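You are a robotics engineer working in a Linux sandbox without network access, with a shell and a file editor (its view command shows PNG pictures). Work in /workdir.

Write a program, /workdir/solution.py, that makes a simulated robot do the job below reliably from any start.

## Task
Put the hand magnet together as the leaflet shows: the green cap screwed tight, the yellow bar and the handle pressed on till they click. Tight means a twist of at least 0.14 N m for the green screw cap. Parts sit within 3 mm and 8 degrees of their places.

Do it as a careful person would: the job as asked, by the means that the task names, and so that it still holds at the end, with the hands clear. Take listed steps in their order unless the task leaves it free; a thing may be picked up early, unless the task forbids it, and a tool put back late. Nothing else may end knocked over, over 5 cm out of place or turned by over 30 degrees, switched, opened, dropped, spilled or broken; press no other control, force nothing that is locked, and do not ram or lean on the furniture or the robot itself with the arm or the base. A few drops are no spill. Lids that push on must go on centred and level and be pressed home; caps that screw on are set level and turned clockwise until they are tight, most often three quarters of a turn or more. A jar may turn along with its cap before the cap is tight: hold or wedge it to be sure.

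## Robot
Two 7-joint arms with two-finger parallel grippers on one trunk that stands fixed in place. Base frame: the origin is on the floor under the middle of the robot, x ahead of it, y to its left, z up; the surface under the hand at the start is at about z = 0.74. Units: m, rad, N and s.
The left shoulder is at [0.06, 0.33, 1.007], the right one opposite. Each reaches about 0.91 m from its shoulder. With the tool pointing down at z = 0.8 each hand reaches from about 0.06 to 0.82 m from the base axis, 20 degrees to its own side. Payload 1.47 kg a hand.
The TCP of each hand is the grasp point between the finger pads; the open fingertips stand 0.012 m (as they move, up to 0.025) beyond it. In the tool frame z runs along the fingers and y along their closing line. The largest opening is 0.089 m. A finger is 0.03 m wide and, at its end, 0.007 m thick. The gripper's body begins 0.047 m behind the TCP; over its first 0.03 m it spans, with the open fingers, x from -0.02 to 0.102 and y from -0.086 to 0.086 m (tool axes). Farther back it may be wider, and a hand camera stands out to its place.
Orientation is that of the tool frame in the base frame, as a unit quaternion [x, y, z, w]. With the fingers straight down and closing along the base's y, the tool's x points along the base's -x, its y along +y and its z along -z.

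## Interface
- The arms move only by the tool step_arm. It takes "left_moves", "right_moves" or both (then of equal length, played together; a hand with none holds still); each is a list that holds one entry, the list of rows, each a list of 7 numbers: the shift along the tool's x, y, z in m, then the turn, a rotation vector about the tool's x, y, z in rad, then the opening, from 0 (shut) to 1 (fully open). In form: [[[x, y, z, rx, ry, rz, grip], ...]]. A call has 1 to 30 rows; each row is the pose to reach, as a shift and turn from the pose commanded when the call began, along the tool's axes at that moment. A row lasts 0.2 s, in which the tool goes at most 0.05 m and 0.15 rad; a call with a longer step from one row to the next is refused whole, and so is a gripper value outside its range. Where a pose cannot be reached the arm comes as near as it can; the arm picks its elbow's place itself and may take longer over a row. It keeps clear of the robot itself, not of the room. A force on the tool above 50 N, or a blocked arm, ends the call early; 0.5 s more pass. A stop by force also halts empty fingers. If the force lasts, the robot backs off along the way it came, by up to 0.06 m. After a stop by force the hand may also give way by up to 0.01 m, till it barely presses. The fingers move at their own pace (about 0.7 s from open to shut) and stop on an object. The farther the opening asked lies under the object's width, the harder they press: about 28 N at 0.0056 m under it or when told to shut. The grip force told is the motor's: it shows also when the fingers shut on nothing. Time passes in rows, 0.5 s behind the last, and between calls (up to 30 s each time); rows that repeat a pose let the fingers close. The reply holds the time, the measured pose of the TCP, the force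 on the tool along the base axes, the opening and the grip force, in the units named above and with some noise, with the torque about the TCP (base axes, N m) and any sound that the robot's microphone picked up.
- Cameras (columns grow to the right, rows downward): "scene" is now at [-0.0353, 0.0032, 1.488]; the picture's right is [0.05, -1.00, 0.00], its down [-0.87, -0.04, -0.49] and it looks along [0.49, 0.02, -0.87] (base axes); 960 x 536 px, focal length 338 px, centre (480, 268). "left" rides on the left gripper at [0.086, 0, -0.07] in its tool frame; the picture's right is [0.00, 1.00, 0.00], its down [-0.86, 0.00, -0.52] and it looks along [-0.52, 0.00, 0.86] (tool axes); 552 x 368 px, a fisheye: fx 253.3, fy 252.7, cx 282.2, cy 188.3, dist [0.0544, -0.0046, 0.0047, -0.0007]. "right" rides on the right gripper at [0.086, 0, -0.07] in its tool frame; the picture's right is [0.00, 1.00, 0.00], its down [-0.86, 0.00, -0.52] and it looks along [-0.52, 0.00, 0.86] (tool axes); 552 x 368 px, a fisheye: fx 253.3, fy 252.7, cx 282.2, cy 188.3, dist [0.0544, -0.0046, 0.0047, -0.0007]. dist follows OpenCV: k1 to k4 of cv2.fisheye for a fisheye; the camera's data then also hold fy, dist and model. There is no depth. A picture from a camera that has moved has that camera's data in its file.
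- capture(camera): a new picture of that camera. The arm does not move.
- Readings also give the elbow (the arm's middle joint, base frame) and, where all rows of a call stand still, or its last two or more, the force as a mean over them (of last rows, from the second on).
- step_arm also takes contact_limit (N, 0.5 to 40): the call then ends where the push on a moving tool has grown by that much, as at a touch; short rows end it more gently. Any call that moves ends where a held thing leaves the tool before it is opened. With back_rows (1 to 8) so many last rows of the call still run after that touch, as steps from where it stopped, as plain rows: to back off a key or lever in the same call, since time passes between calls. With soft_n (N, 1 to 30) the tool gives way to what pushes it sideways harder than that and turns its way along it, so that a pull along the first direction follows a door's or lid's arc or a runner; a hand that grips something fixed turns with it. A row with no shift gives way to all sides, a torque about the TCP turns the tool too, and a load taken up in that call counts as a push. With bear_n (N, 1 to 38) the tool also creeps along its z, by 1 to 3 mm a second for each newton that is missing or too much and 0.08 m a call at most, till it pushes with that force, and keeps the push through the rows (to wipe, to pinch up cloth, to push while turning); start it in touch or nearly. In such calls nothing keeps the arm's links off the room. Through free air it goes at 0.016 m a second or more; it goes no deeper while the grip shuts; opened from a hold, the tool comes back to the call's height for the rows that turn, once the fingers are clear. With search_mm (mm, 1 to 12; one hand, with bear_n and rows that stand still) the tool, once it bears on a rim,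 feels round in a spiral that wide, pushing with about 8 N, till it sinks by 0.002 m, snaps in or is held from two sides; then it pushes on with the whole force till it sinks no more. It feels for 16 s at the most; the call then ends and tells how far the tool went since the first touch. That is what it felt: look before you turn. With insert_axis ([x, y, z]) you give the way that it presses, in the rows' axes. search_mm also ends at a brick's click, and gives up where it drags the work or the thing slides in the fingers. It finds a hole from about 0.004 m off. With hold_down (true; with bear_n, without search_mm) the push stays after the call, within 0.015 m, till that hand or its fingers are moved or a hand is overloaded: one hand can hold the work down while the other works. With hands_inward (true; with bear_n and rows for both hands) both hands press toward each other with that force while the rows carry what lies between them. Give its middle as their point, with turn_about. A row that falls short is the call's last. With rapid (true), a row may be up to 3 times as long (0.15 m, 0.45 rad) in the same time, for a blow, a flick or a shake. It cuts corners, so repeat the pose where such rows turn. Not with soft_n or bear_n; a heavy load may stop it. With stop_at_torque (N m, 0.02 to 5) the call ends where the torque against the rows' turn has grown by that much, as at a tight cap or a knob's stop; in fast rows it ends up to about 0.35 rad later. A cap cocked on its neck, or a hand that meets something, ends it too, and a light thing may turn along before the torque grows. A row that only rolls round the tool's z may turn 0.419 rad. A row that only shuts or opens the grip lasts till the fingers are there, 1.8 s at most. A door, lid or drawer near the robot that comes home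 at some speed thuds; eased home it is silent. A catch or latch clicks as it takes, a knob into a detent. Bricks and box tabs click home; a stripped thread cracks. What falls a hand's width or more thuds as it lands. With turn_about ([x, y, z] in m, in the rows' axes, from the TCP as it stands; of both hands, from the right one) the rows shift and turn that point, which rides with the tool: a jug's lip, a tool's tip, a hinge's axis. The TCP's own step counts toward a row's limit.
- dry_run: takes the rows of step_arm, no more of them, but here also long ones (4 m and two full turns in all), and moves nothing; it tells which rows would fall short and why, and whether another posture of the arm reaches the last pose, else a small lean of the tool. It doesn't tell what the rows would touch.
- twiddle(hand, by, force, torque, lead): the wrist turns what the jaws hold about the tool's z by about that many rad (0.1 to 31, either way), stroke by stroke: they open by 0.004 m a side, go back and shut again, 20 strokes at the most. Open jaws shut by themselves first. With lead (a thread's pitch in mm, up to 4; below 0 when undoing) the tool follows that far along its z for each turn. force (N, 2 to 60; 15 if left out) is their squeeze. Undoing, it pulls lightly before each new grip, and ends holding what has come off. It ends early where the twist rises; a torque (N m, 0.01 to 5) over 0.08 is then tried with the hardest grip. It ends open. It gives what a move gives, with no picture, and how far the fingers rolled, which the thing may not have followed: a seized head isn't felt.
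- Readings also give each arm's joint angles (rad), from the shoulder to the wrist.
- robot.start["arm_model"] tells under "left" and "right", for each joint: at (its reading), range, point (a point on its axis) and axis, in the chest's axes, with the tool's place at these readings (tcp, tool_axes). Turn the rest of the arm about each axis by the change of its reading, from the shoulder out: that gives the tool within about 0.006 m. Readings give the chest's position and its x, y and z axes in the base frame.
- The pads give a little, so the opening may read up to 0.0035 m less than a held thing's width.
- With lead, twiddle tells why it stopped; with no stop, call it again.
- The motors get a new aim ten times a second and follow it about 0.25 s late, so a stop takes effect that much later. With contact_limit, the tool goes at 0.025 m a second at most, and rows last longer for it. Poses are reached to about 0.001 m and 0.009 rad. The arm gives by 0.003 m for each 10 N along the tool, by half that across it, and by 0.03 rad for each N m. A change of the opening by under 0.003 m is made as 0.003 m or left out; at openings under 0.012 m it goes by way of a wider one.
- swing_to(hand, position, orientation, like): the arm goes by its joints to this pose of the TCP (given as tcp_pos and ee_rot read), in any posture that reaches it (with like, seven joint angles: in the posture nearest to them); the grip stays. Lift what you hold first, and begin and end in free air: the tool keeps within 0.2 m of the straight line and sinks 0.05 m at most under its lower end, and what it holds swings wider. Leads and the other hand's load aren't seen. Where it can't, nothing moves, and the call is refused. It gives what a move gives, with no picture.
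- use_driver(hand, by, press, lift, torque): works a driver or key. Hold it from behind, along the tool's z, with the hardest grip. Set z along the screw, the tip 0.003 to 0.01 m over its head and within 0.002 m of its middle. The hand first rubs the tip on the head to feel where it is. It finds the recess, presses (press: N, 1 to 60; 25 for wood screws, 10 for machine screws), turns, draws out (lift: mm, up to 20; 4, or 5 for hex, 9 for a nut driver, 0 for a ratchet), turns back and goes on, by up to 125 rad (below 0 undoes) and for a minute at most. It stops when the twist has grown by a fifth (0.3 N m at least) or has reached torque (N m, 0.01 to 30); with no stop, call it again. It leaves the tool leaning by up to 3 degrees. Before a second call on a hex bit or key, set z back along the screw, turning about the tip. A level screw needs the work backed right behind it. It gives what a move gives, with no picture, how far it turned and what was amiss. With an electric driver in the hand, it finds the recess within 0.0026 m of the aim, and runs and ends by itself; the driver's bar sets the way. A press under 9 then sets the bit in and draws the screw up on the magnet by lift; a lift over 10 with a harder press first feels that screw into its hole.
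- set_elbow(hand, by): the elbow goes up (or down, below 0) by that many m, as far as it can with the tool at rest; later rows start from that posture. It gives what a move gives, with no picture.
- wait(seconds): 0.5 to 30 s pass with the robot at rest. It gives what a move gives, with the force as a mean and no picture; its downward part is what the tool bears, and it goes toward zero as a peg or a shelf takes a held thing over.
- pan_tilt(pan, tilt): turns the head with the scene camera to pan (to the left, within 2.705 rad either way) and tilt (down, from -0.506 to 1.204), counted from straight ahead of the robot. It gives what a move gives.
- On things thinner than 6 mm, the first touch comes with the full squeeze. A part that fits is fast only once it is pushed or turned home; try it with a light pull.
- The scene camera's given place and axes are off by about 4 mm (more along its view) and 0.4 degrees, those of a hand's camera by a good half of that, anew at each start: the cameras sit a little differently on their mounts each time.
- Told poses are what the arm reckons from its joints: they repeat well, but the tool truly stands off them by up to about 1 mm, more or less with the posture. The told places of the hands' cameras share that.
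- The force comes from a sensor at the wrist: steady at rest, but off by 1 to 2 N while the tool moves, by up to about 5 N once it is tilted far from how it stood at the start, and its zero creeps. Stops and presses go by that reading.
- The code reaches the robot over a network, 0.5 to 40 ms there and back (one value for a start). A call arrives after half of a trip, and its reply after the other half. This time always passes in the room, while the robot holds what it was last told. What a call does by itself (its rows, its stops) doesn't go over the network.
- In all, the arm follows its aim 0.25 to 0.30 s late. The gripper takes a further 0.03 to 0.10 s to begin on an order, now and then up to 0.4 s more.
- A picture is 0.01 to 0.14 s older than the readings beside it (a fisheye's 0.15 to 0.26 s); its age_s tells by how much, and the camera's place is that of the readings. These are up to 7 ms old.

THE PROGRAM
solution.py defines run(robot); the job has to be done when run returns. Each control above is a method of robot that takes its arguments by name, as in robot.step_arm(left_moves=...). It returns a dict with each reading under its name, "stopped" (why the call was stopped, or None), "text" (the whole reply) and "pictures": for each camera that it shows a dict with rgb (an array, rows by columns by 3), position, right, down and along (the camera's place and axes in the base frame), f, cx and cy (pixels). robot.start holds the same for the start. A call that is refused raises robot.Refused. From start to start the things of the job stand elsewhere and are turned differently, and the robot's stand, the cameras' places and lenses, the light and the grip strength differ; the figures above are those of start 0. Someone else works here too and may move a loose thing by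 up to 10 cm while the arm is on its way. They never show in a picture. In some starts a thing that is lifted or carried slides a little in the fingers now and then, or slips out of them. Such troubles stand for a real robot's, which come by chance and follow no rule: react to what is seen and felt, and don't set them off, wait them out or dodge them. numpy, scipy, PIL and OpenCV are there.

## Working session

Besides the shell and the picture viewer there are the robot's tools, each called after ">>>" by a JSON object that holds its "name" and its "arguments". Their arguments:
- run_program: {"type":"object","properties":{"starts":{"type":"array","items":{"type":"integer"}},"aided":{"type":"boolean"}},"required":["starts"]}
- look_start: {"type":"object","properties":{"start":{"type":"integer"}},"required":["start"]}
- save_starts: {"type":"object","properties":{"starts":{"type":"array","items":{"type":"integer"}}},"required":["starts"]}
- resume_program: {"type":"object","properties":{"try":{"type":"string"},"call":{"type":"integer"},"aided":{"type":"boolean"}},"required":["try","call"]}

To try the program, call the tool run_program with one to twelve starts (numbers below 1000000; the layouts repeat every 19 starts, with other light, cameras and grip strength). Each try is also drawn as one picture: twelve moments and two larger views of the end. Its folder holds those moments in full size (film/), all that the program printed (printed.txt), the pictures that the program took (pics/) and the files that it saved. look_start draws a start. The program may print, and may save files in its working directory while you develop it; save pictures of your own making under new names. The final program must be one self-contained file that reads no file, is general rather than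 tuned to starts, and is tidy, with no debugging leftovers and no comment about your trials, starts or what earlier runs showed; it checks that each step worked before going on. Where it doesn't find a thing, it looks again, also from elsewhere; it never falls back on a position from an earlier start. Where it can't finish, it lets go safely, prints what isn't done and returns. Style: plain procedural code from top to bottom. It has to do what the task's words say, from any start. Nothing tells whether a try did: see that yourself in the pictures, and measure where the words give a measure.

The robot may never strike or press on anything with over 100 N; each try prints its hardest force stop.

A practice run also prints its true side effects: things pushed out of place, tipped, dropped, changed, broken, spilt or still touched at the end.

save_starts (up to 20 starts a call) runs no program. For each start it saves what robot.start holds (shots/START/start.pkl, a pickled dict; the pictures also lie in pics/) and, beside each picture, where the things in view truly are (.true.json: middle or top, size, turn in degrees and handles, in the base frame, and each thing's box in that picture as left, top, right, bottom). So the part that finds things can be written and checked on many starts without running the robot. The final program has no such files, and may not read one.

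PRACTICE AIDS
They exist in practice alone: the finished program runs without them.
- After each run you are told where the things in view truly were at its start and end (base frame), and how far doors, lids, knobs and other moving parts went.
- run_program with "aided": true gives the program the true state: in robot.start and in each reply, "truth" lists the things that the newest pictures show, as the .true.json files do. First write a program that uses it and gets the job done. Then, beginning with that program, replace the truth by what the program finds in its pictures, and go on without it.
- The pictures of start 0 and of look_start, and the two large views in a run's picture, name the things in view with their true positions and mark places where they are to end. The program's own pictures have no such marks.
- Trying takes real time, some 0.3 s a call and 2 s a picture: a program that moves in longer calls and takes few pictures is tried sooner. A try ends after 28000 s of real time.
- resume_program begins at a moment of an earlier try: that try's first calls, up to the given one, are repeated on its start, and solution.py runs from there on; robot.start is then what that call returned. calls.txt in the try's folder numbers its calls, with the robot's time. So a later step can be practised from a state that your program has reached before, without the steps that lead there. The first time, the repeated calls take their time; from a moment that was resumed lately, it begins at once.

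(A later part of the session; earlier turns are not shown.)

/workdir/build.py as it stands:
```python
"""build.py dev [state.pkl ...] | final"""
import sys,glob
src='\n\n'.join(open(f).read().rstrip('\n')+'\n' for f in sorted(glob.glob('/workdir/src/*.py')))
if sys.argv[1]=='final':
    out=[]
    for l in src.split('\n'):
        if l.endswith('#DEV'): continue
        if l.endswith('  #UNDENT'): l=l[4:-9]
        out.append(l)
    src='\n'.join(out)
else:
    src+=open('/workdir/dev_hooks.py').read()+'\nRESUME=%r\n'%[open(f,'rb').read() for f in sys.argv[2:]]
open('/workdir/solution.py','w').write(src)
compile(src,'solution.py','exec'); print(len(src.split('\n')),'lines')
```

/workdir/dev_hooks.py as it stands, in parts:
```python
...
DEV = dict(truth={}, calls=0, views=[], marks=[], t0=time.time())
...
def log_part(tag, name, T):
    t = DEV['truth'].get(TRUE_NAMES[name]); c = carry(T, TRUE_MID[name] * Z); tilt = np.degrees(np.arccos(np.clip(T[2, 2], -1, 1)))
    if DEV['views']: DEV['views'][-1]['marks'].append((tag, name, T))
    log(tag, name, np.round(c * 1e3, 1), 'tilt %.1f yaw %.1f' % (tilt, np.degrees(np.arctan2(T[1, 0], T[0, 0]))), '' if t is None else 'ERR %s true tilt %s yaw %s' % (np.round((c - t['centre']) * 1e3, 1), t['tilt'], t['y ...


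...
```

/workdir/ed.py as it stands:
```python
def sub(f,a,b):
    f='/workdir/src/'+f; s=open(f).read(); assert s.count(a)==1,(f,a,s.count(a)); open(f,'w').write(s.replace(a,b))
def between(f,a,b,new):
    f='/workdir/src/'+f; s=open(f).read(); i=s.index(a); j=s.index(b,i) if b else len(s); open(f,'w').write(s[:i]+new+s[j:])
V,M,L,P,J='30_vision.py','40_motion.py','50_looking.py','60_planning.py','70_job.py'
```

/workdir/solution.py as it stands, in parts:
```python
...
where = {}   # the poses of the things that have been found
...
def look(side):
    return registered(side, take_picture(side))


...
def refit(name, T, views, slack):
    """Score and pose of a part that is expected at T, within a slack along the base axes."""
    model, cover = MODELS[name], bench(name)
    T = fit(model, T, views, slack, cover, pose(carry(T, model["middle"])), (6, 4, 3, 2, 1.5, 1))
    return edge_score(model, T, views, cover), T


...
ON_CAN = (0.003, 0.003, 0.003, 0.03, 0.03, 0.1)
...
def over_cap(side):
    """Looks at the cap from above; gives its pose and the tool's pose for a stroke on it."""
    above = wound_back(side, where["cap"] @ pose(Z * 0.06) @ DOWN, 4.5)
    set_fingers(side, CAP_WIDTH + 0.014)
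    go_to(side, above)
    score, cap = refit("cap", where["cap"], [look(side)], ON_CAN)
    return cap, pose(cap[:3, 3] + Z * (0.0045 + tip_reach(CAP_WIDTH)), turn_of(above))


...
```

```bash
cd /workdir && python - <<'E'
from ed import *
sub(J,'''    score, cap = refit("cap", where["cap"], [look(side)], ON_CAN)
    log_part("over %.2f" % score, "cap", cap)  #DEV''','''    cap = refit("cap", where["cap"], [look(side)], ON_CAN)[1]
    log_part("over 0.00", "cap", cap)  #DEV''')
E
python build.py final && cp solution.py solution_final2.py && python - <<'E'
import ast
t=ast.parse(open('/workdir/solution.py').read())
for f in ast.walk(t):
    if isinstance(f,ast.FunctionDef):
        st={x.id for x in ast.walk(f) if isinstance(x,ast.Name) and isinstance(x.ctx,ast.Store)}|{a.arg for a in f.args.args}
        ld={x.id for x in ast.walk(f) if isinstance(x,ast.Name) and isinstance(x.ctx,ast.Load)}
        if st-ld-{'_'}: print(f.name,st-ld-{'_'})
E
grep -n "#" solution.py | cut -c1-150
```

```text
1472 lines
11:# ---------------------------------------------------------------- poses (4 x 4 matrices)
60:# ---------------------------------------------------------------- solids, in mm
150:# ---------------------------------------------------------------- the things of the job
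233:# ---------------------------------------------------------------- pictures
497:# ---------------------------------------------------------------- arms
506:link = {}    # the robot, its last reply and the snaps heard
507:hands = {}   # by side: the arm's model, the pose and opening last asked for, its load, its corrections
508:where = {}   # the poses of the things that have been found
509:fitted = []  # the parts that are on or in the can
697:# ---------------------------------------------------------------- looking
705:last_seen = {}  # by name, where a part that is now missing was last
706:doubts = []     # names and places of finds that a closer look did not bear out
875:# ---------------------------------------------------------------- planning how to take and set a part
879:# Where a part may be gripped: a frame on it, its width there, and the headings of the closing line.
892:# Heights of a part's foot over the board: where it is looked at before it goes on, where it can
893:# first meet the work, under which it is surely on, how low it is taken at most, and where it ends.
894:# The handle goes on in two stages, of which "collar" is the first: down past the bar.
900:TIPPING = dict(bar=72, cap=-138)  # degrees by which a part that lies upside down must be tipped
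1060:# ---------------------------------------------------------------- taking and setting parts
1074:MAGNET_DARK = -1.38  # the can is darker inside than this only while the magnet is uppermost
1076:# Height of the top over the foot, width there, and how far down the fingers take it to turn it.
1079:# Offsets of the aim, toward the camera and across, for when a part meets the work.
1082:LEADS = dict(bar=0.0007, handle=0.001)  # held, they lie that much farther from the camera than they look
```

>>> {"name": "run_program", "arguments": {"starts": [135,136,137,138,139,140,141,142,143,144,145,146]}}

```text
start 135: the program ran to its end; ended at 636 s after 367 calls; force stops 0; side effects: none; picture: runs/052_start135/film.png
truly, at the start (base frame, m): brass pull rod middle [0.375, 0.147, 0.801], turned -105.0 degrees; ring magnet middle [0.401, 0.32, 0.755], turned 69.0 degrees; buffer ring middle [0.25, 0.041, 0.744], turned -24.0 degrees; return spring middle [0.456, 0.024, 0.765], turned -22.0 degrees; green screw cap middle [0.463, -0.126, 0.757], turned -75.0 degrees; yellow release bar middle [0.312, 0.213, 0.757], turned 60.0 degrees; bow handle middle [0.366, -0.05, 0.769], turned 107.0 degrees; magnet can middle [0.44, 0.08, 0.782], turned -90.0 degrees; magnet work board middle [0.41, 0.08, 0.754], turned -90.0 degrees; hand magnet leaflet middle [0.724, 0.058, 0.873], turned -77.0 degrees
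truly, at the end (base frame, m): green screw cap middle [0.442, 0.081, 0.811], turned -75.0 degrees; yellow release bar middle [0.442, 0.081, 0.86], turned 90.0 degrees; bow handle middle [0.442, 0.081, 0.862], turned 89.0 degrees; bright steel tab middle [0.575, -0.489, 0.764], turned -90.0 degrees; rusty reject tab middle [0.575, -0.453, 0.764], turned -90.0 degrees; blue pack middle [0.58, -0.62, 0.755], turned -90.0 degrees

start 136: the program ran to its end; ended at 611 s after 345 calls; force stops 0; side effects: none; picture: runs/052_start136/film.png
truly, at the start (base frame, m): brass pull rod middle [0.368, 0.4, 0.752], turned -171.0 degrees; ring magnet middle [0.467, 0.277, 0.755], turned 70.0 degrees; buffer ring middle [0.37, 0.099, 0.753], turned 165.0 degrees; return spring middle [0.467, -0.032, 0.765], turned 142.0 degrees; green screw cap middle [0.332, 0.006, 0.757], turned -106.0 degrees; yellow release bar middle [0.274, -0.089, 0.748], turned 102.0 degrees; bow handle middle [0.45, -0.219, 0.764], turned 10.0 degrees; magnet can middle [0.44, 0.03, 0.782], turned -90.0 degrees; hand magnet leaflet middle [0.686, -0.025, 0.873], turned -98.0 degrees; magnet work board middle [0.41, 0.03, 0.754], turned -90.0 degrees; bright steel tab middle [0.575, -0.431, 0.764], turned -90.0 degrees; black plastic sleeve middle [0.625, -0.449, 0.761], turned -90.0 degrees; black plastic sleeve middle [0.575, -0.467, 0.761], turned -90.0 degrees
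truly, at the end (base frame, m): brass pull rod middle [0.442, 0.03, 0.807], turned 92.0 degrees; green screw cap middle [0.441, 0.029, 0.811], turned -92.0 degrees; yellow release bar middle [0.442, 0.03, 0.86], turned 90.0 degrees; bow handle middle [0.441, 0.029, 0.862], turned 90.0 degrees; bright steel tab middle [0.575, -0.539, 0.764], turned -90.0 degrees; rusty reject tab middle [0.575, -0.503, 0.764], turned -90.0 degrees; black plastic sleeve middle [0.575, -0.467, 0.761], turned -90.0 degrees

start 137: the program ran to its end; ended at 645 s after 365 calls; force stops 0; side effects: none; picture: runs/052_start137/film.png
truly, at the start (base frame, m): brass pull rod middle [0.464, -0.089, 0.801], turned 161.0 degrees; ring magnet middle [0.386, 0.029, 0.754], turned -62.0 degrees; buffer ring middle [0.355, 0.213, 0.744], turned 175.0 degrees; return spring middle [0.519, -0.059, 0.765], turned 54.0 degrees; green screw cap middle [0.569, -0.176, 0.757], turned -117.0 degrees; yellow release bar middle [0.375, -0.127, 0.748], turned 87.0 degrees; bow handle middle [0.489, 0.14, 0.77], turned 89.0 degrees; magnet can middle [0.54, 0.03, 0.782], turned -90.0 degrees; magnet work board middle [0.51, 0.03, 0.754], turned -90.0 degrees
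truly, at the end (base frame, m): brass pull rod middle [0.542, 0.031, 0.807], turned 179.0 degrees; green screw cap middle [0.542, 0.031, 0.811], turned -119.0 degrees; yellow release bar middle [0.543, 0.031, 0.86], turned 90.0 degrees; bow handle middle [0.542, 0.031, 0.862], turned 90.0 degrees

start 138: the program ran to its end; ended at 602 s after 344 calls; force stops 0; side effects: none; picture: runs/052_start138/film.png
truly, at the start (base frame, m): brass pull rod middle [0.422, 0.105, 0.801], turned 38.0 degrees; ring magnet middle [0.419, 0.299, 0.755], turned 132.0 degrees; buffer ring middle [0.248, 0.18, 0.744], turned 143.0 degrees; return spring middle [0.267, -0.121, 0.748], turned 91.0 degrees; green screw cap middle [0.286, 0.059, 0.756], turned 15.0 degrees; yellow release bar middle [0.262, -0.042, 0.748], turned 23.0 degrees; bow handle middle [0.438, -0.141, 0.771], turned -97.0 degrees; magnet can middle [0.44, 0.03, 0.782], turned -90.0 degrees; magnet work board middle [0.41, 0.03, 0.754], turned -90.0 degrees; hand magnet leaflet middle [0.714, -0.011, 0.873], turned -76.0 degrees; bright steel tab middle [0.575, -0.431, 0.764], turned -90.0 degrees
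truly, at the end (base frame, m): brass pull rod middle [0.442, 0.03, 0.807], turned 27.0 degrees; green screw cap middle [0.442, 0.03, 0.811], turned 22.0 degrees; yellow release bar middle [0.442, 0.03, 0.86], turned 90.0 degrees; bow handle middle [0.442, 0.03, 0.862], turned 90.0 degrees; bright steel tab middle [0.575, -0.539, 0.764], turned -90.0 degrees; rusty reject tab middle [0.575, -0.503, 0.764], turned -90.0 degrees

start 139: the program ran to its end; ended at 582 s after 338 calls; force stops 0; side effects: none; picture: runs/052_start139/film.png
truly, at the start (base frame, m): brass pull rod middle [0.474, -0.225, 0.801], turned 92.0 degrees; ring magnet middle [0.425, 0.038, 0.755], turned -90.0 degrees; buffer ring middle [0.507, 0.027, 0.753], turned -108.0 degrees; return spring middle [0.534, 0.08, 0.765], turned -98.0 degrees; green screw cap middle [0.547, -0.295, 0.757], turned 121.0 degrees; yellow release bar middle [0.455, -0.094, 0.757], turned 100.0 degrees; bow handle middle [0.437, -0.314, 0.765], turned 4.0 degrees; magnet can middle [0.54, -0.07, 0.782], turned -90.0 degrees; magnet work board middle [0.51, -0.07, 0.754], turned -90.0 degrees; black plastic sleeve middle [0.675, -0.567, 0.761], turned -90.0 degrees
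truly, at the end (base frame, m): brass pull rod middle [0.543, -0.068, 0.807], turned 110.0 degrees; ring magnet middle [0.543, -0.069, 0.764], turned -104.0 degrees; buffer ring middle [0.543, -0.069, 0.774], turned -116.0 degrees; return spring middle [0.544, -0.068, 0.795], turned -122.0 degrees; green screw cap middle [0.542, -0.069, 0.811], turned 126.0 degrees; yellow release bar middle [0.543, -0.068, 0.86], turned 90.0 degrees; bow handle middle [0.542, -0.069, 0.862], turned 90.0 degrees

start 140: the program ran to its end; ended at 620 s after 349 calls; force stops 0; side effects: none; picture: runs/052_start140/film.png
truly, at the start (base frame, m): brass pull rod middle [0.377, 0.006, 0.801], turned 180.0 degrees; ring magnet middle [0.375, 0.096, 0.755], turned 58.0 degrees; buffer ring middle [0.409, -0.054, 0.753], turned 78.0 degrees; return spring middle [0.367, 0.186, 0.765], turned 156.0 degrees; green screw cap middle [0.52, -0.14, 0.757], turned -90.0 degrees; yellow release bar middle [0.315, -0.142, 0.748], turned -165.0 degrees; bow handle middle [0.434, -0.127, 0.769], turned 124.0 degrees; magnet can middle [0.49, -0.02, 0.782], turned -90.0 degrees; magnet work board middle [0.46, -0.02, 0.754], turned -90.0 degrees; hand magnet leaflet middle [0.788, -0.005, 0.873], turned -72.0 degrees; bright steel tab middle [0.625, -0.481, 0.764], turned -90.0 degrees
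truly, at the end (base frame, m): brass pull rod middle [0.492, -0.019, 0.807], turned 157.0 degrees; green screw cap middle [0.492, -0.019, 0.811], turned 161.0 degrees; yellow release bar middle [0.492, -0.019, 0.86], turned 90.0 degrees; bow handle middle [0.492, -0.018, 0.862], turned 89.0 degrees

start 141: the program ran to its end; ended at 605 s after 344 calls; force stops 0; side effects: none; picture: runs/052_start141/film.png
truly, at the start (base frame, m): brass pull rod middle [0.353, -0.016, 0.801], turned -12.0 degrees; ring magnet middle [0.392, 0.14, 0.755], turned 120.0 degrees; buffer ring middle [0.336, -0.206, 0.752], turned -81.0 degrees; return spring middle [0.393, 0.21, 0.765], turned 180.0 degrees; green screw cap middle [0.492, -0.11, 0.757], turned 71.0 degrees; yellow release bar middle [0.478, 0.045, 0.757], turned 9.0 degrees; bow handle middle [0.414, -0.281, 0.767], turned 50.0 degrees; magnet can middle [0.49, -0.02, 0.782], turned -90.0 degrees; magnet work board middle [0.46, -0.02, 0.754], turned -90.0 degrees; bright steel tab middle [0.625, -0.481, 0.764], turned -90.0 degrees; black plastic sleeve middle [0.625, -0.517, 0.761], turned -90.0 degrees; rusty reject tab middle [0.625, -0.553, 0.764], turned -90.0 degrees; black plastic sleeve middle [0.675, -0.499, 0.761], turned -90.0 degrees; hand magnet leaflet middle [0.781, -0.04, 0.873], turned -106.0 degrees; bright steel tab middle [0.625, -0.589, 0.764], turned -90.0 degrees; bright steel tab middle [0.675, -0.535, 0.764], turned -90.0 degrees
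truly, at the end (base frame, m): brass pull rod middle [0.492, -0.019, 0.807], turned -26.0 degrees; green screw cap middle [0.492, -0.019, 0.811], turned 154.0 degrees; yellow release bar middle [0.492, -0.019, 0.86], turned 90.0 degrees; bow handle middle [0.492, -0.019, 0.862], turned -90.0 degrees

start 142: the program ran to its end; ended at 536 s after 303 calls; force stops 0; side effects: none; picture: runs/052_start142/film.png
truly, at the start (base frame, m): brass pull rod middle [0.531, 0.441, 0.751], turned 178.0 degrees; ring magnet middle [0.476, 0.019, 0.755], turned -19.0 degrees; buffer ring middle [0.599, 0.137, 0.753], turned -90.0 degrees; return spring middle [0.386, -0.031, 0.756], turned -40.0 degrees; green screw cap middle [0.621, -0.103, 0.757], turned -114.0 degrees; yellow release bar middle [0.473, -0.057, 0.757], turned 93.0 degrees; bow handle middle [0.441, -0.161, 0.764], turned -34.0 degrees; magnet can middle [0.59, 0.08, 0.782], turned -90.0 degrees; magnet work board middle [0.56, 0.08, 0.754], turned -90.0 degrees
truly, at the end (base frame, m): brass pull rod middle [0.593, 0.082, 0.807], turned 162.0 degrees; ring magnet middle [0.593, 0.081, 0.764], turned -23.0 degrees; buffer ring middle [0.593, 0.082, 0.774], turned 169.0 degrees; return spring middle [0.594, 0.082, 0.795], turned -39.0 degrees; green screw cap middle [0.592, 0.082, 0.811], turned -132.0 degrees; yellow release bar middle [0.593, 0.082, 0.86], turned 90.0 degrees; bow handle middle [0.592, 0.082, 0.862], turned 91.0 degrees

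start 143: the program ran to its end; ended at 520 s after 295 calls; force stops 0; side effects: none; picture: runs/052_start143/film.png
truly, at the start (base frame, m): brass pull rod middle [0.457, 0.284, 0.801], turned -73.0 degrees; ring magnet middle [0.571, 0.328, 0.755], turned -26.0 degrees; buffer ring middle [0.442, 0.147, 0.753], turned 12.0 degrees; return spring middle [0.543, 0.031, 0.765], turned 134.0 degrees; green screw cap middle [0.551, -0.068, 0.757], turned -39.0 degrees; yellow release bar middle [0.526, 0.176, 0.757], turned -148.0 degrees; bow handle middle [0.427, 0.048, 0.764], turned 29.0 degrees; magnet can middle [0.59, 0.08, 0.782], turned -90.0 degrees; magnet work board middle [0.56, 0.08, 0.754], turned -90.0 degrees
truly, at the end (base frame, m): brass pull rod middle [0.592, 0.079, 0.807], turned -101.0 degrees; green screw cap middle [0.592, 0.079, 0.811], turned 12.0 degrees; yellow release bar middle [0.592, 0.079, 0.86], turned 90.0 degrees; bow handle middle [0.592, 0.079, 0.862], turned 93.0 degrees

start 144: the program ran to its end; ended at 573 s after 335 calls; force stops 0; side effects: none; picture: runs/052_start144/film.png
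truly, at the start (base frame, m): brass pull rod middle [0.438, 0.291, 0.751], turned 173.0 degrees; ring magnet middle [0.446, 0.13, 0.755], turned 104.0 degrees; buffer ring middle [0.366, -0.191, 0.753], turned -147.0 degrees; return spring middle [0.314, 0.135, 0.765], turned 59.0 degrees; green screw cap middle [0.299, 0.012, 0.757], turned 75.0 degrees; yellow release bar middle [0.271, -0.216, 0.751], turned 61.0 degrees; bow handle middle [0.33, -0.34, 0.764], turned -138.0 degrees; magnet can middle [0.44, -0.07, 0.782], turned -90.0 degrees; hand magnet leaflet middle [0.661, -0.14, 0.873], turned -91.0 degrees; magnet work board middle [0.41, -0.07, 0.754], turned -90.0 degrees
truly, at the end (base frame, m): green screw cap middle [0.442, -0.069, 0.811], turned 89.0 degrees; yellow release bar middle [0.442, -0.069, 0.86], turned 90.0 degrees; bow handle middle [0.442, -0.069, 0.862], turned 90.0 degrees; bright steel tab middle [0.575, -0.531, 0.764], turned -90.0 degrees; black plastic sleeve middle [0.575, -0.567, 0.761], turned -90.0 degrees; rusty reject tab middle [0.575, -0.603, 0.764], turned -90.0 degrees; bright steel tab middle [0.575, -0.639, 0.764], turned -90.0 degrees

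start 145: the program ran to its end; ended at 641 s after 365 calls; force stops 0; side effects: none; picture: runs/052_start145/film.png
truly, at the start (base frame, m): brass pull rod middle [0.51, -0.001, 0.801], turned 103.0 degrees; ring magnet middle [0.377, 0.236, 0.751], turned -3.0 degrees; buffer ring middle [0.539, 0.349, 0.753], turned -80.0 degrees; return spring middle [0.413, 0.038, 0.765], turned 0.0 degrees; green screw cap middle [0.566, -0.096, 0.757], turned 97.0 degrees; yellow release bar middle [0.36, 0.072, 0.748], turned -3.0 degrees; bow handle middle [0.411, -0.151, 0.764], turned -102.0 degrees; magnet can middle [0.54, 0.08, 0.782], turned -90.0 degrees; magnet work board middle [0.51, 0.08, 0.754], turned -90.0 degrees; hand magnet leaflet middle [0.806, -0.003, 0.873], turned -75.0 degrees; bright steel tab middle [0.675, -0.381, 0.764], turned -90.0 degrees
truly, at the end (base frame, m): green screw cap middle [0.542, 0.081, 0.811], turned 90.0 degrees; yellow release bar middle [0.543, 0.08, 0.86], turned 90.0 degrees; bow handle middle [0.542, 0.081, 0.862], turned 89.0 degrees

start 146: the program ran to its end; ended at 616 s after 357 calls; force stops 0; side effects: none; picture: runs/052_start146/film.png
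truly, at the start (base frame, m): brass pull rod middle [0.441, 0.184, 0.801], turned -70.0 degrees; ring magnet middle [0.461, 0.281, 0.755], turned 88.0 degrees; buffer ring middle [0.469, -0.079, 0.753], turned 177.0 degrees; return spring middle [0.41, 0.261, 0.765], turned 169.0 degrees; green screw cap middle [0.571, -0.2, 0.757], turned 54.0 degrees; yellow release bar middle [0.419, -0.116, 0.757], turned -117.0 degrees; bow handle middle [0.578, -0.053, 0.773], turned 148.0 degrees; magnet can middle [0.54, 0.03, 0.782], turned -90.0 degrees; magnet work board middle [0.51, 0.03, 0.754], turned -90.0 degrees
truly, at the end (base frame, m): brass pull rod middle [0.542, 0.032, 0.807], turned -81.0 degrees; ring magnet middle [0.542, 0.032, 0.764], turned 71.0 degrees; buffer ring middle [0.542, 0.032, 0.774], turned -177.0 degrees; return spring middle [0.542, 0.031, 0.795], turned 148.0 degrees; green screw cap middle [0.542, 0.031, 0.811], turned 56.0 degrees; yellow release bar middle [0.542, 0.032, 0.86], turned 90.0 degrees; bow handle middle [0.542, 0.032, 0.862], turned 90.0 degrees
```

```bash
cd /workdir; cmp solution.py solution_final2.py && cmp solution.py runs/052_start135/solution.py && echo same; wc -c runs/052_start*/printed.txt; ls runs/052_start135 runs/052_start135/pics | head -30; head -5 runs/052_start135/calls.txt; for s in $(seq 135 146); do echo $s $(wc -l < runs/052_start$s/calls.txt) $(grep -c capture runs/052_start$s/calls.txt); done
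```

```text
same
0 runs/052_start135/printed.txt
0 runs/052_start136/printed.txt
0 runs/052_start137/printed.txt
0 runs/052_start138/printed.txt
0 runs/052_start139/printed.txt
0 runs/052_start140/printed.txt
0 runs/052_start141/printed.txt
0 runs/052_start142/printed.txt
0 runs/052_start143/printed.txt
0 runs/052_start144/printed.txt
0 runs/052_start145/printed.txt
0 runs/052_start146/printed.txt
0 total
runs/052_start135:
calls.txt
film
film.png
pics
printed.txt
solution.py

runs/052_start135/pics:
000_left.json
000_left.png
000_right.json
000_right.png
000_scene.json
000_scene.png
006_scene.json
006_scene.png
014_left.json
014_left.png
017_left.json
017_left.png
021_left.json
021_left.png
025_left.json
025_left.png
035_right.json
035_right.png
038_right.json
038_right.png
042_right.json
1 2.9 s swing_to
2 4.7 s swing_to
3 6.0 s swing_to
4 7.2 s pan_tilt
5 7.2 s capture
135 367 53
136 345 50
137 365 55
138 344 50
139 338 50
140 349 50
141 344 50
142 303 43
143 295 42
144 335 48
145 365 52
146 357 53
```

View /workdir/runs/052_start143/film.png

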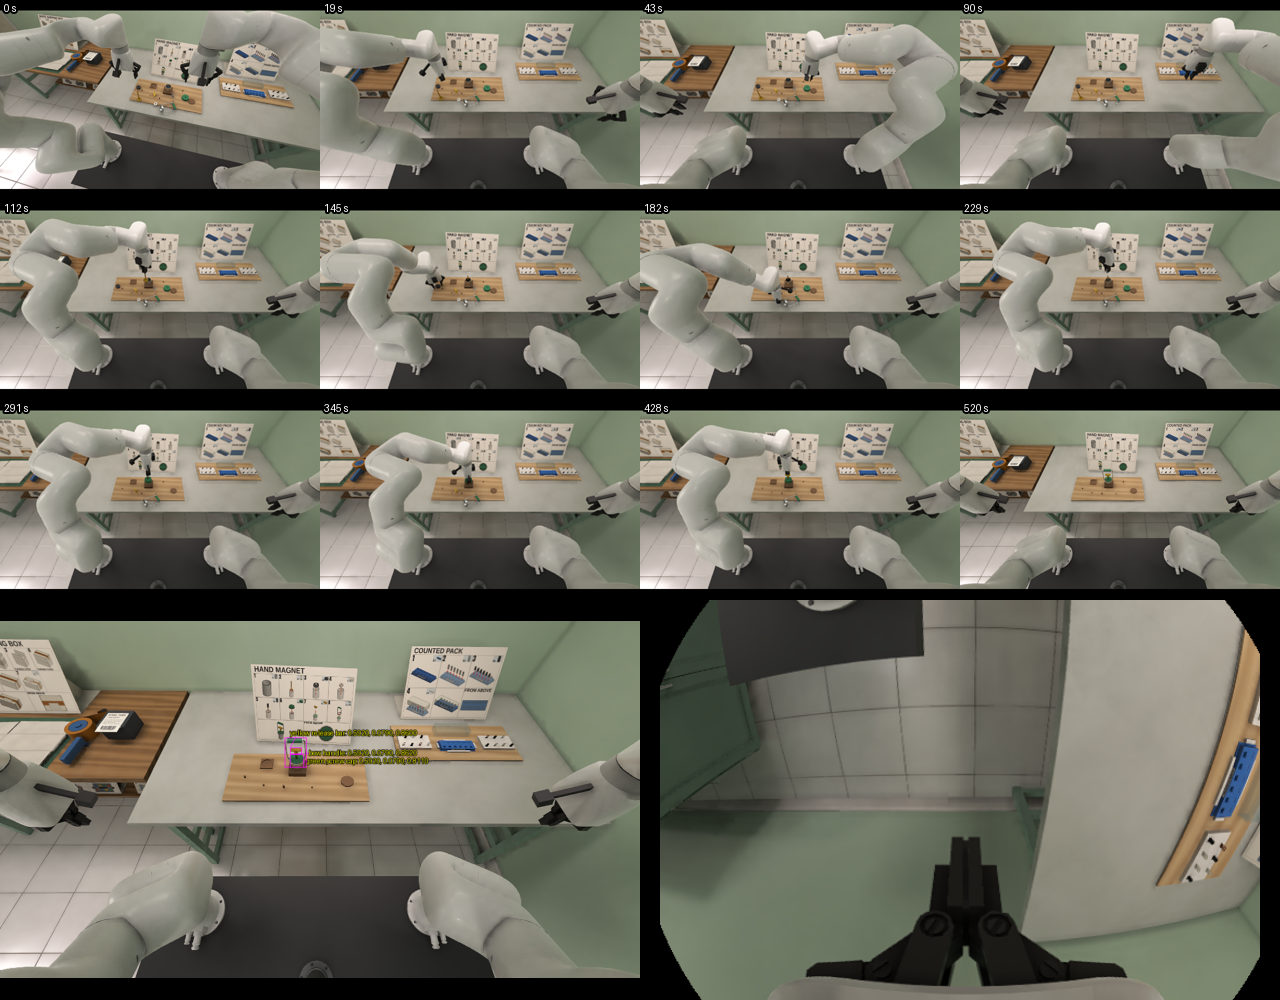

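```bash
cd /workdir && cat > t75.py <<'E'
import glob,json,re,numpy as np
for s in range(135,147):
    d=f'runs/052_start{s}'
    C=[l.split() for l in open(d+'/calls.txt')]
    pics=sorted(p for p in glob.glob(d+'/pics/*.json') if not p.split('/')[-1].startswith('000') and 'scene' not in p)
    caps=[i for i,c in enumerate(C) if c[3]=='capture'][-len(pics):]
    code=''.join(dict(step_arm='s',swing_to='W',wait='.',capture='C',pan_tilt='p')[c[3]] for c in C)
    print('---',s,len(pics))
    for m in list(re.finditer(r'\.Cs\.Cs\.Cs\.C',code))[2:]:
        k=caps.index(m.start()+1); j=caps[k-1]
        print('  search at call',m.start()+1,'t',C[m.start()][1],'since last picture:',code[caps[k-2]:j+1],code[j+1:m.start()],[round(float(C[i][1])-float(C[i-1][1]),1) for i in range(j+1,min(m.start(),j+9))],[p.split('/')[-1][:-5] for p in pics[k-1:k+1]])
E
python t75.py; cat runs/052_start135/pics/014_left.json | head -c 600
```

```text
--- 135 52
  search at call 55 t 112.5 since last picture: Cs.C ssssWs [0.9, 1.1, 1.4, 1.1, 3.4, 0.7] ['060_left', '069_left']
--- 136 49
  search at call 277 t 490.6 since last picture: Cs.C sssWssWs [0.9, 1.1, 2.5, 1.2, 1.1, 1.0, 3.1, 0.8] ['306_right', '317_right']
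--- 137 54
  search at call 218 t 399.2 since last picture: CssWWs.C ssWWs [1.5, 2.0, 2.4, 2.3, 1.0] ['247_right', '254_right']
  search at call 300 t 535.3 since last picture: Cs.C sssWssssssWWWs [0.9, 1.2, 2.6, 2.4, 1.6, 3.6, 1.1, 1.4] ['325_left', '342_left']
--- 138 49
  search at call 232 t 417.0 since last picture: Cs.C sssWssssssWs [0.8, 1.3, 2.3, 1.9, 1.3, 3.5, 1.1, 1.4] ['253_left', '268_left']
--- 139 49
  search at call 274 t 474.4 since last picture: Cs.C sssWssssssWs [0.9, 1.2, 2.5, 2.1, 1.6, 3.2, 1.2, 1.4] ['299_right', '314_right']
--- 140 49
  search at call 234 t 427.6 since last picture: Cs.C sssWWssssssWs [0.8, 1.2, 2.4, 3.0, 2.9, 1.4, 3.4, 1.2] ['256_left', '272_left']
--- 141 49
  search at call 230 t 416.0 since last picture: Cs.C sssWssssssWWs [0.8, 1.7, 2.4, 2.2, 1.3, 3.5, 1.1, 1.3] ['251_right', '267_right']
--- 142 42
--- 143 41
--- 144 47
--- 145 51
  search at call 233 t 421.2 since last picture: Cs.C sssWsssssWWsWWs [0.9, 1.1, 2.4, 2.5, 1.3, 3.7, 1.1, 1.4] ['250_left', '268_right']
--- 146 52
  search at call 293 t 510.4 since last picture: Cs.C sssWssssssWs [0.9, 1.3, 2.3, 2.6, 1.5, 3.3, 1.2, 1.3] ['318_right', '333_right']
{"position": [0.3183, 0.3134, 1.0018], "right": [0.896, 0.4441, 0.0017], "down": [0.3799, -0.7684, 0.5151], "along": [0.23, -0.4608, -0.8572], "f": 253.3, "cx": 282.2, "cy": 188.3, "fy": 252.7, "dist": [0.0544, -0.0046, 0.0047, -0.0007], "model": "fisheye", "age_s": 0.18}
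```

```bash
cd /workdir && python - <<'E'
import cv2,numpy as np,glob
rows=[]
for s,names in ((135,['057_left','060_left','069_left']),(136,['303_right','306_right','317_right']),(137,['040_right','247_right','254_right'])):
    P=sorted(glob.glob(f'runs/052_start{s}/pics/*.png')); ims=[]
    for n in names:
        p=min((q for q in P if 'scene' not in q),key=lambda q:abs(int(q.split('/')[-1][:3])-int(n[:3])))
        im=cv2.imread(p); cv2.putText(im,f'{s} '+p.split('/')[-1],(5,18),0,.55,(0,0,255),2); ims.append(im)
    rows.append(np.hstack(ims))
cv2.imwrite('v.png',np.vstack(rows))
E
```

```text
(no output)
```

View /workdir/v.png

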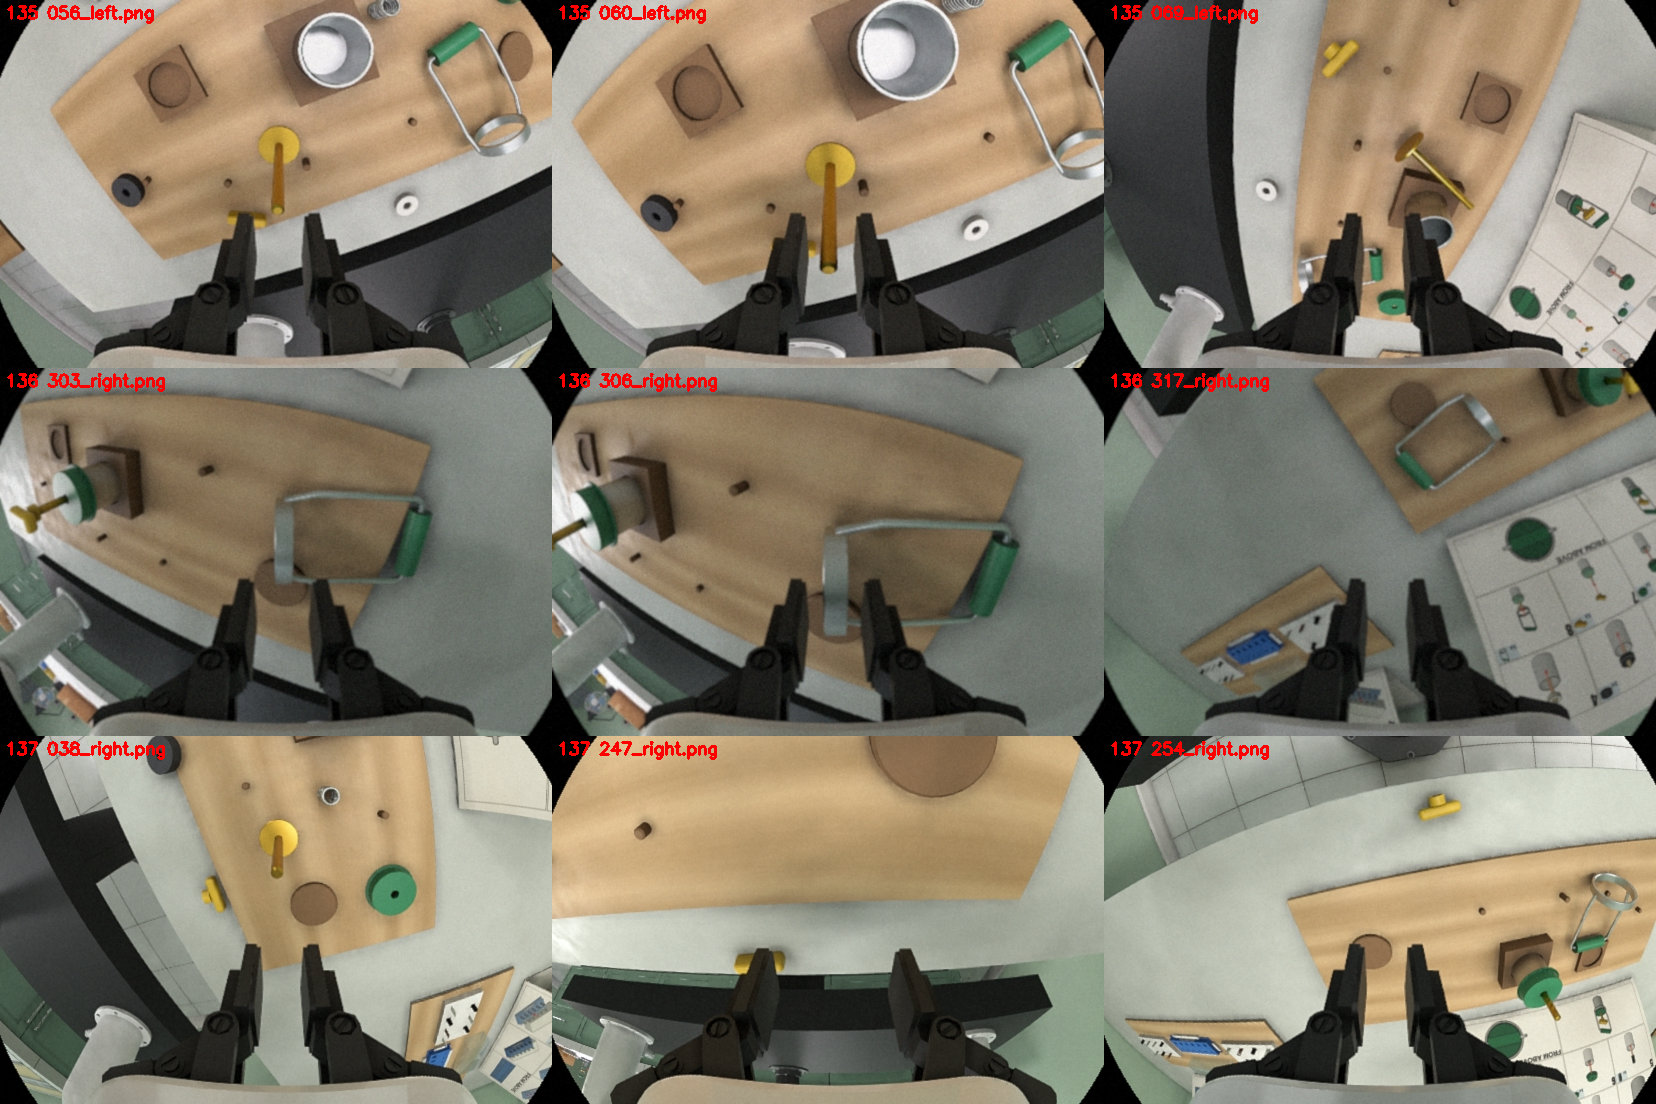

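```bash
cd /workdir && ls -d runs/00[0-9]_* | head -20; for r in 027 029 042 043 044 050 051 052; do echo $r $(ls -d runs/${r}_start* | wc -l) notdone: $(grep -l "Not done" runs/${r}_start*/printed.txt | sed 's#.*start##; s#/.*##'); done; wc -l runs/001*/solution.py; python -c "import ast;ast.parse(open('/workdir/solution.py').read())" && cmp solution.py solution_final2.py && echo final-in-place
```

```text
runs/002_start0
runs/003_start0
runs/004_start0
runs/005_start0
runs/006_start0
runs/007_start0
runs/008_start0
runs/009_start0
027 12 notdone:
029 12 notdone: 79
042 12 notdone: 83
043 12 notdone: 97 99
044 12 notdone: 99
050 12 notdone:
051 12 notdone:
052 12 notdone:
final-in-placewc: 'runs/001*/solution.py': No such file or directory
```

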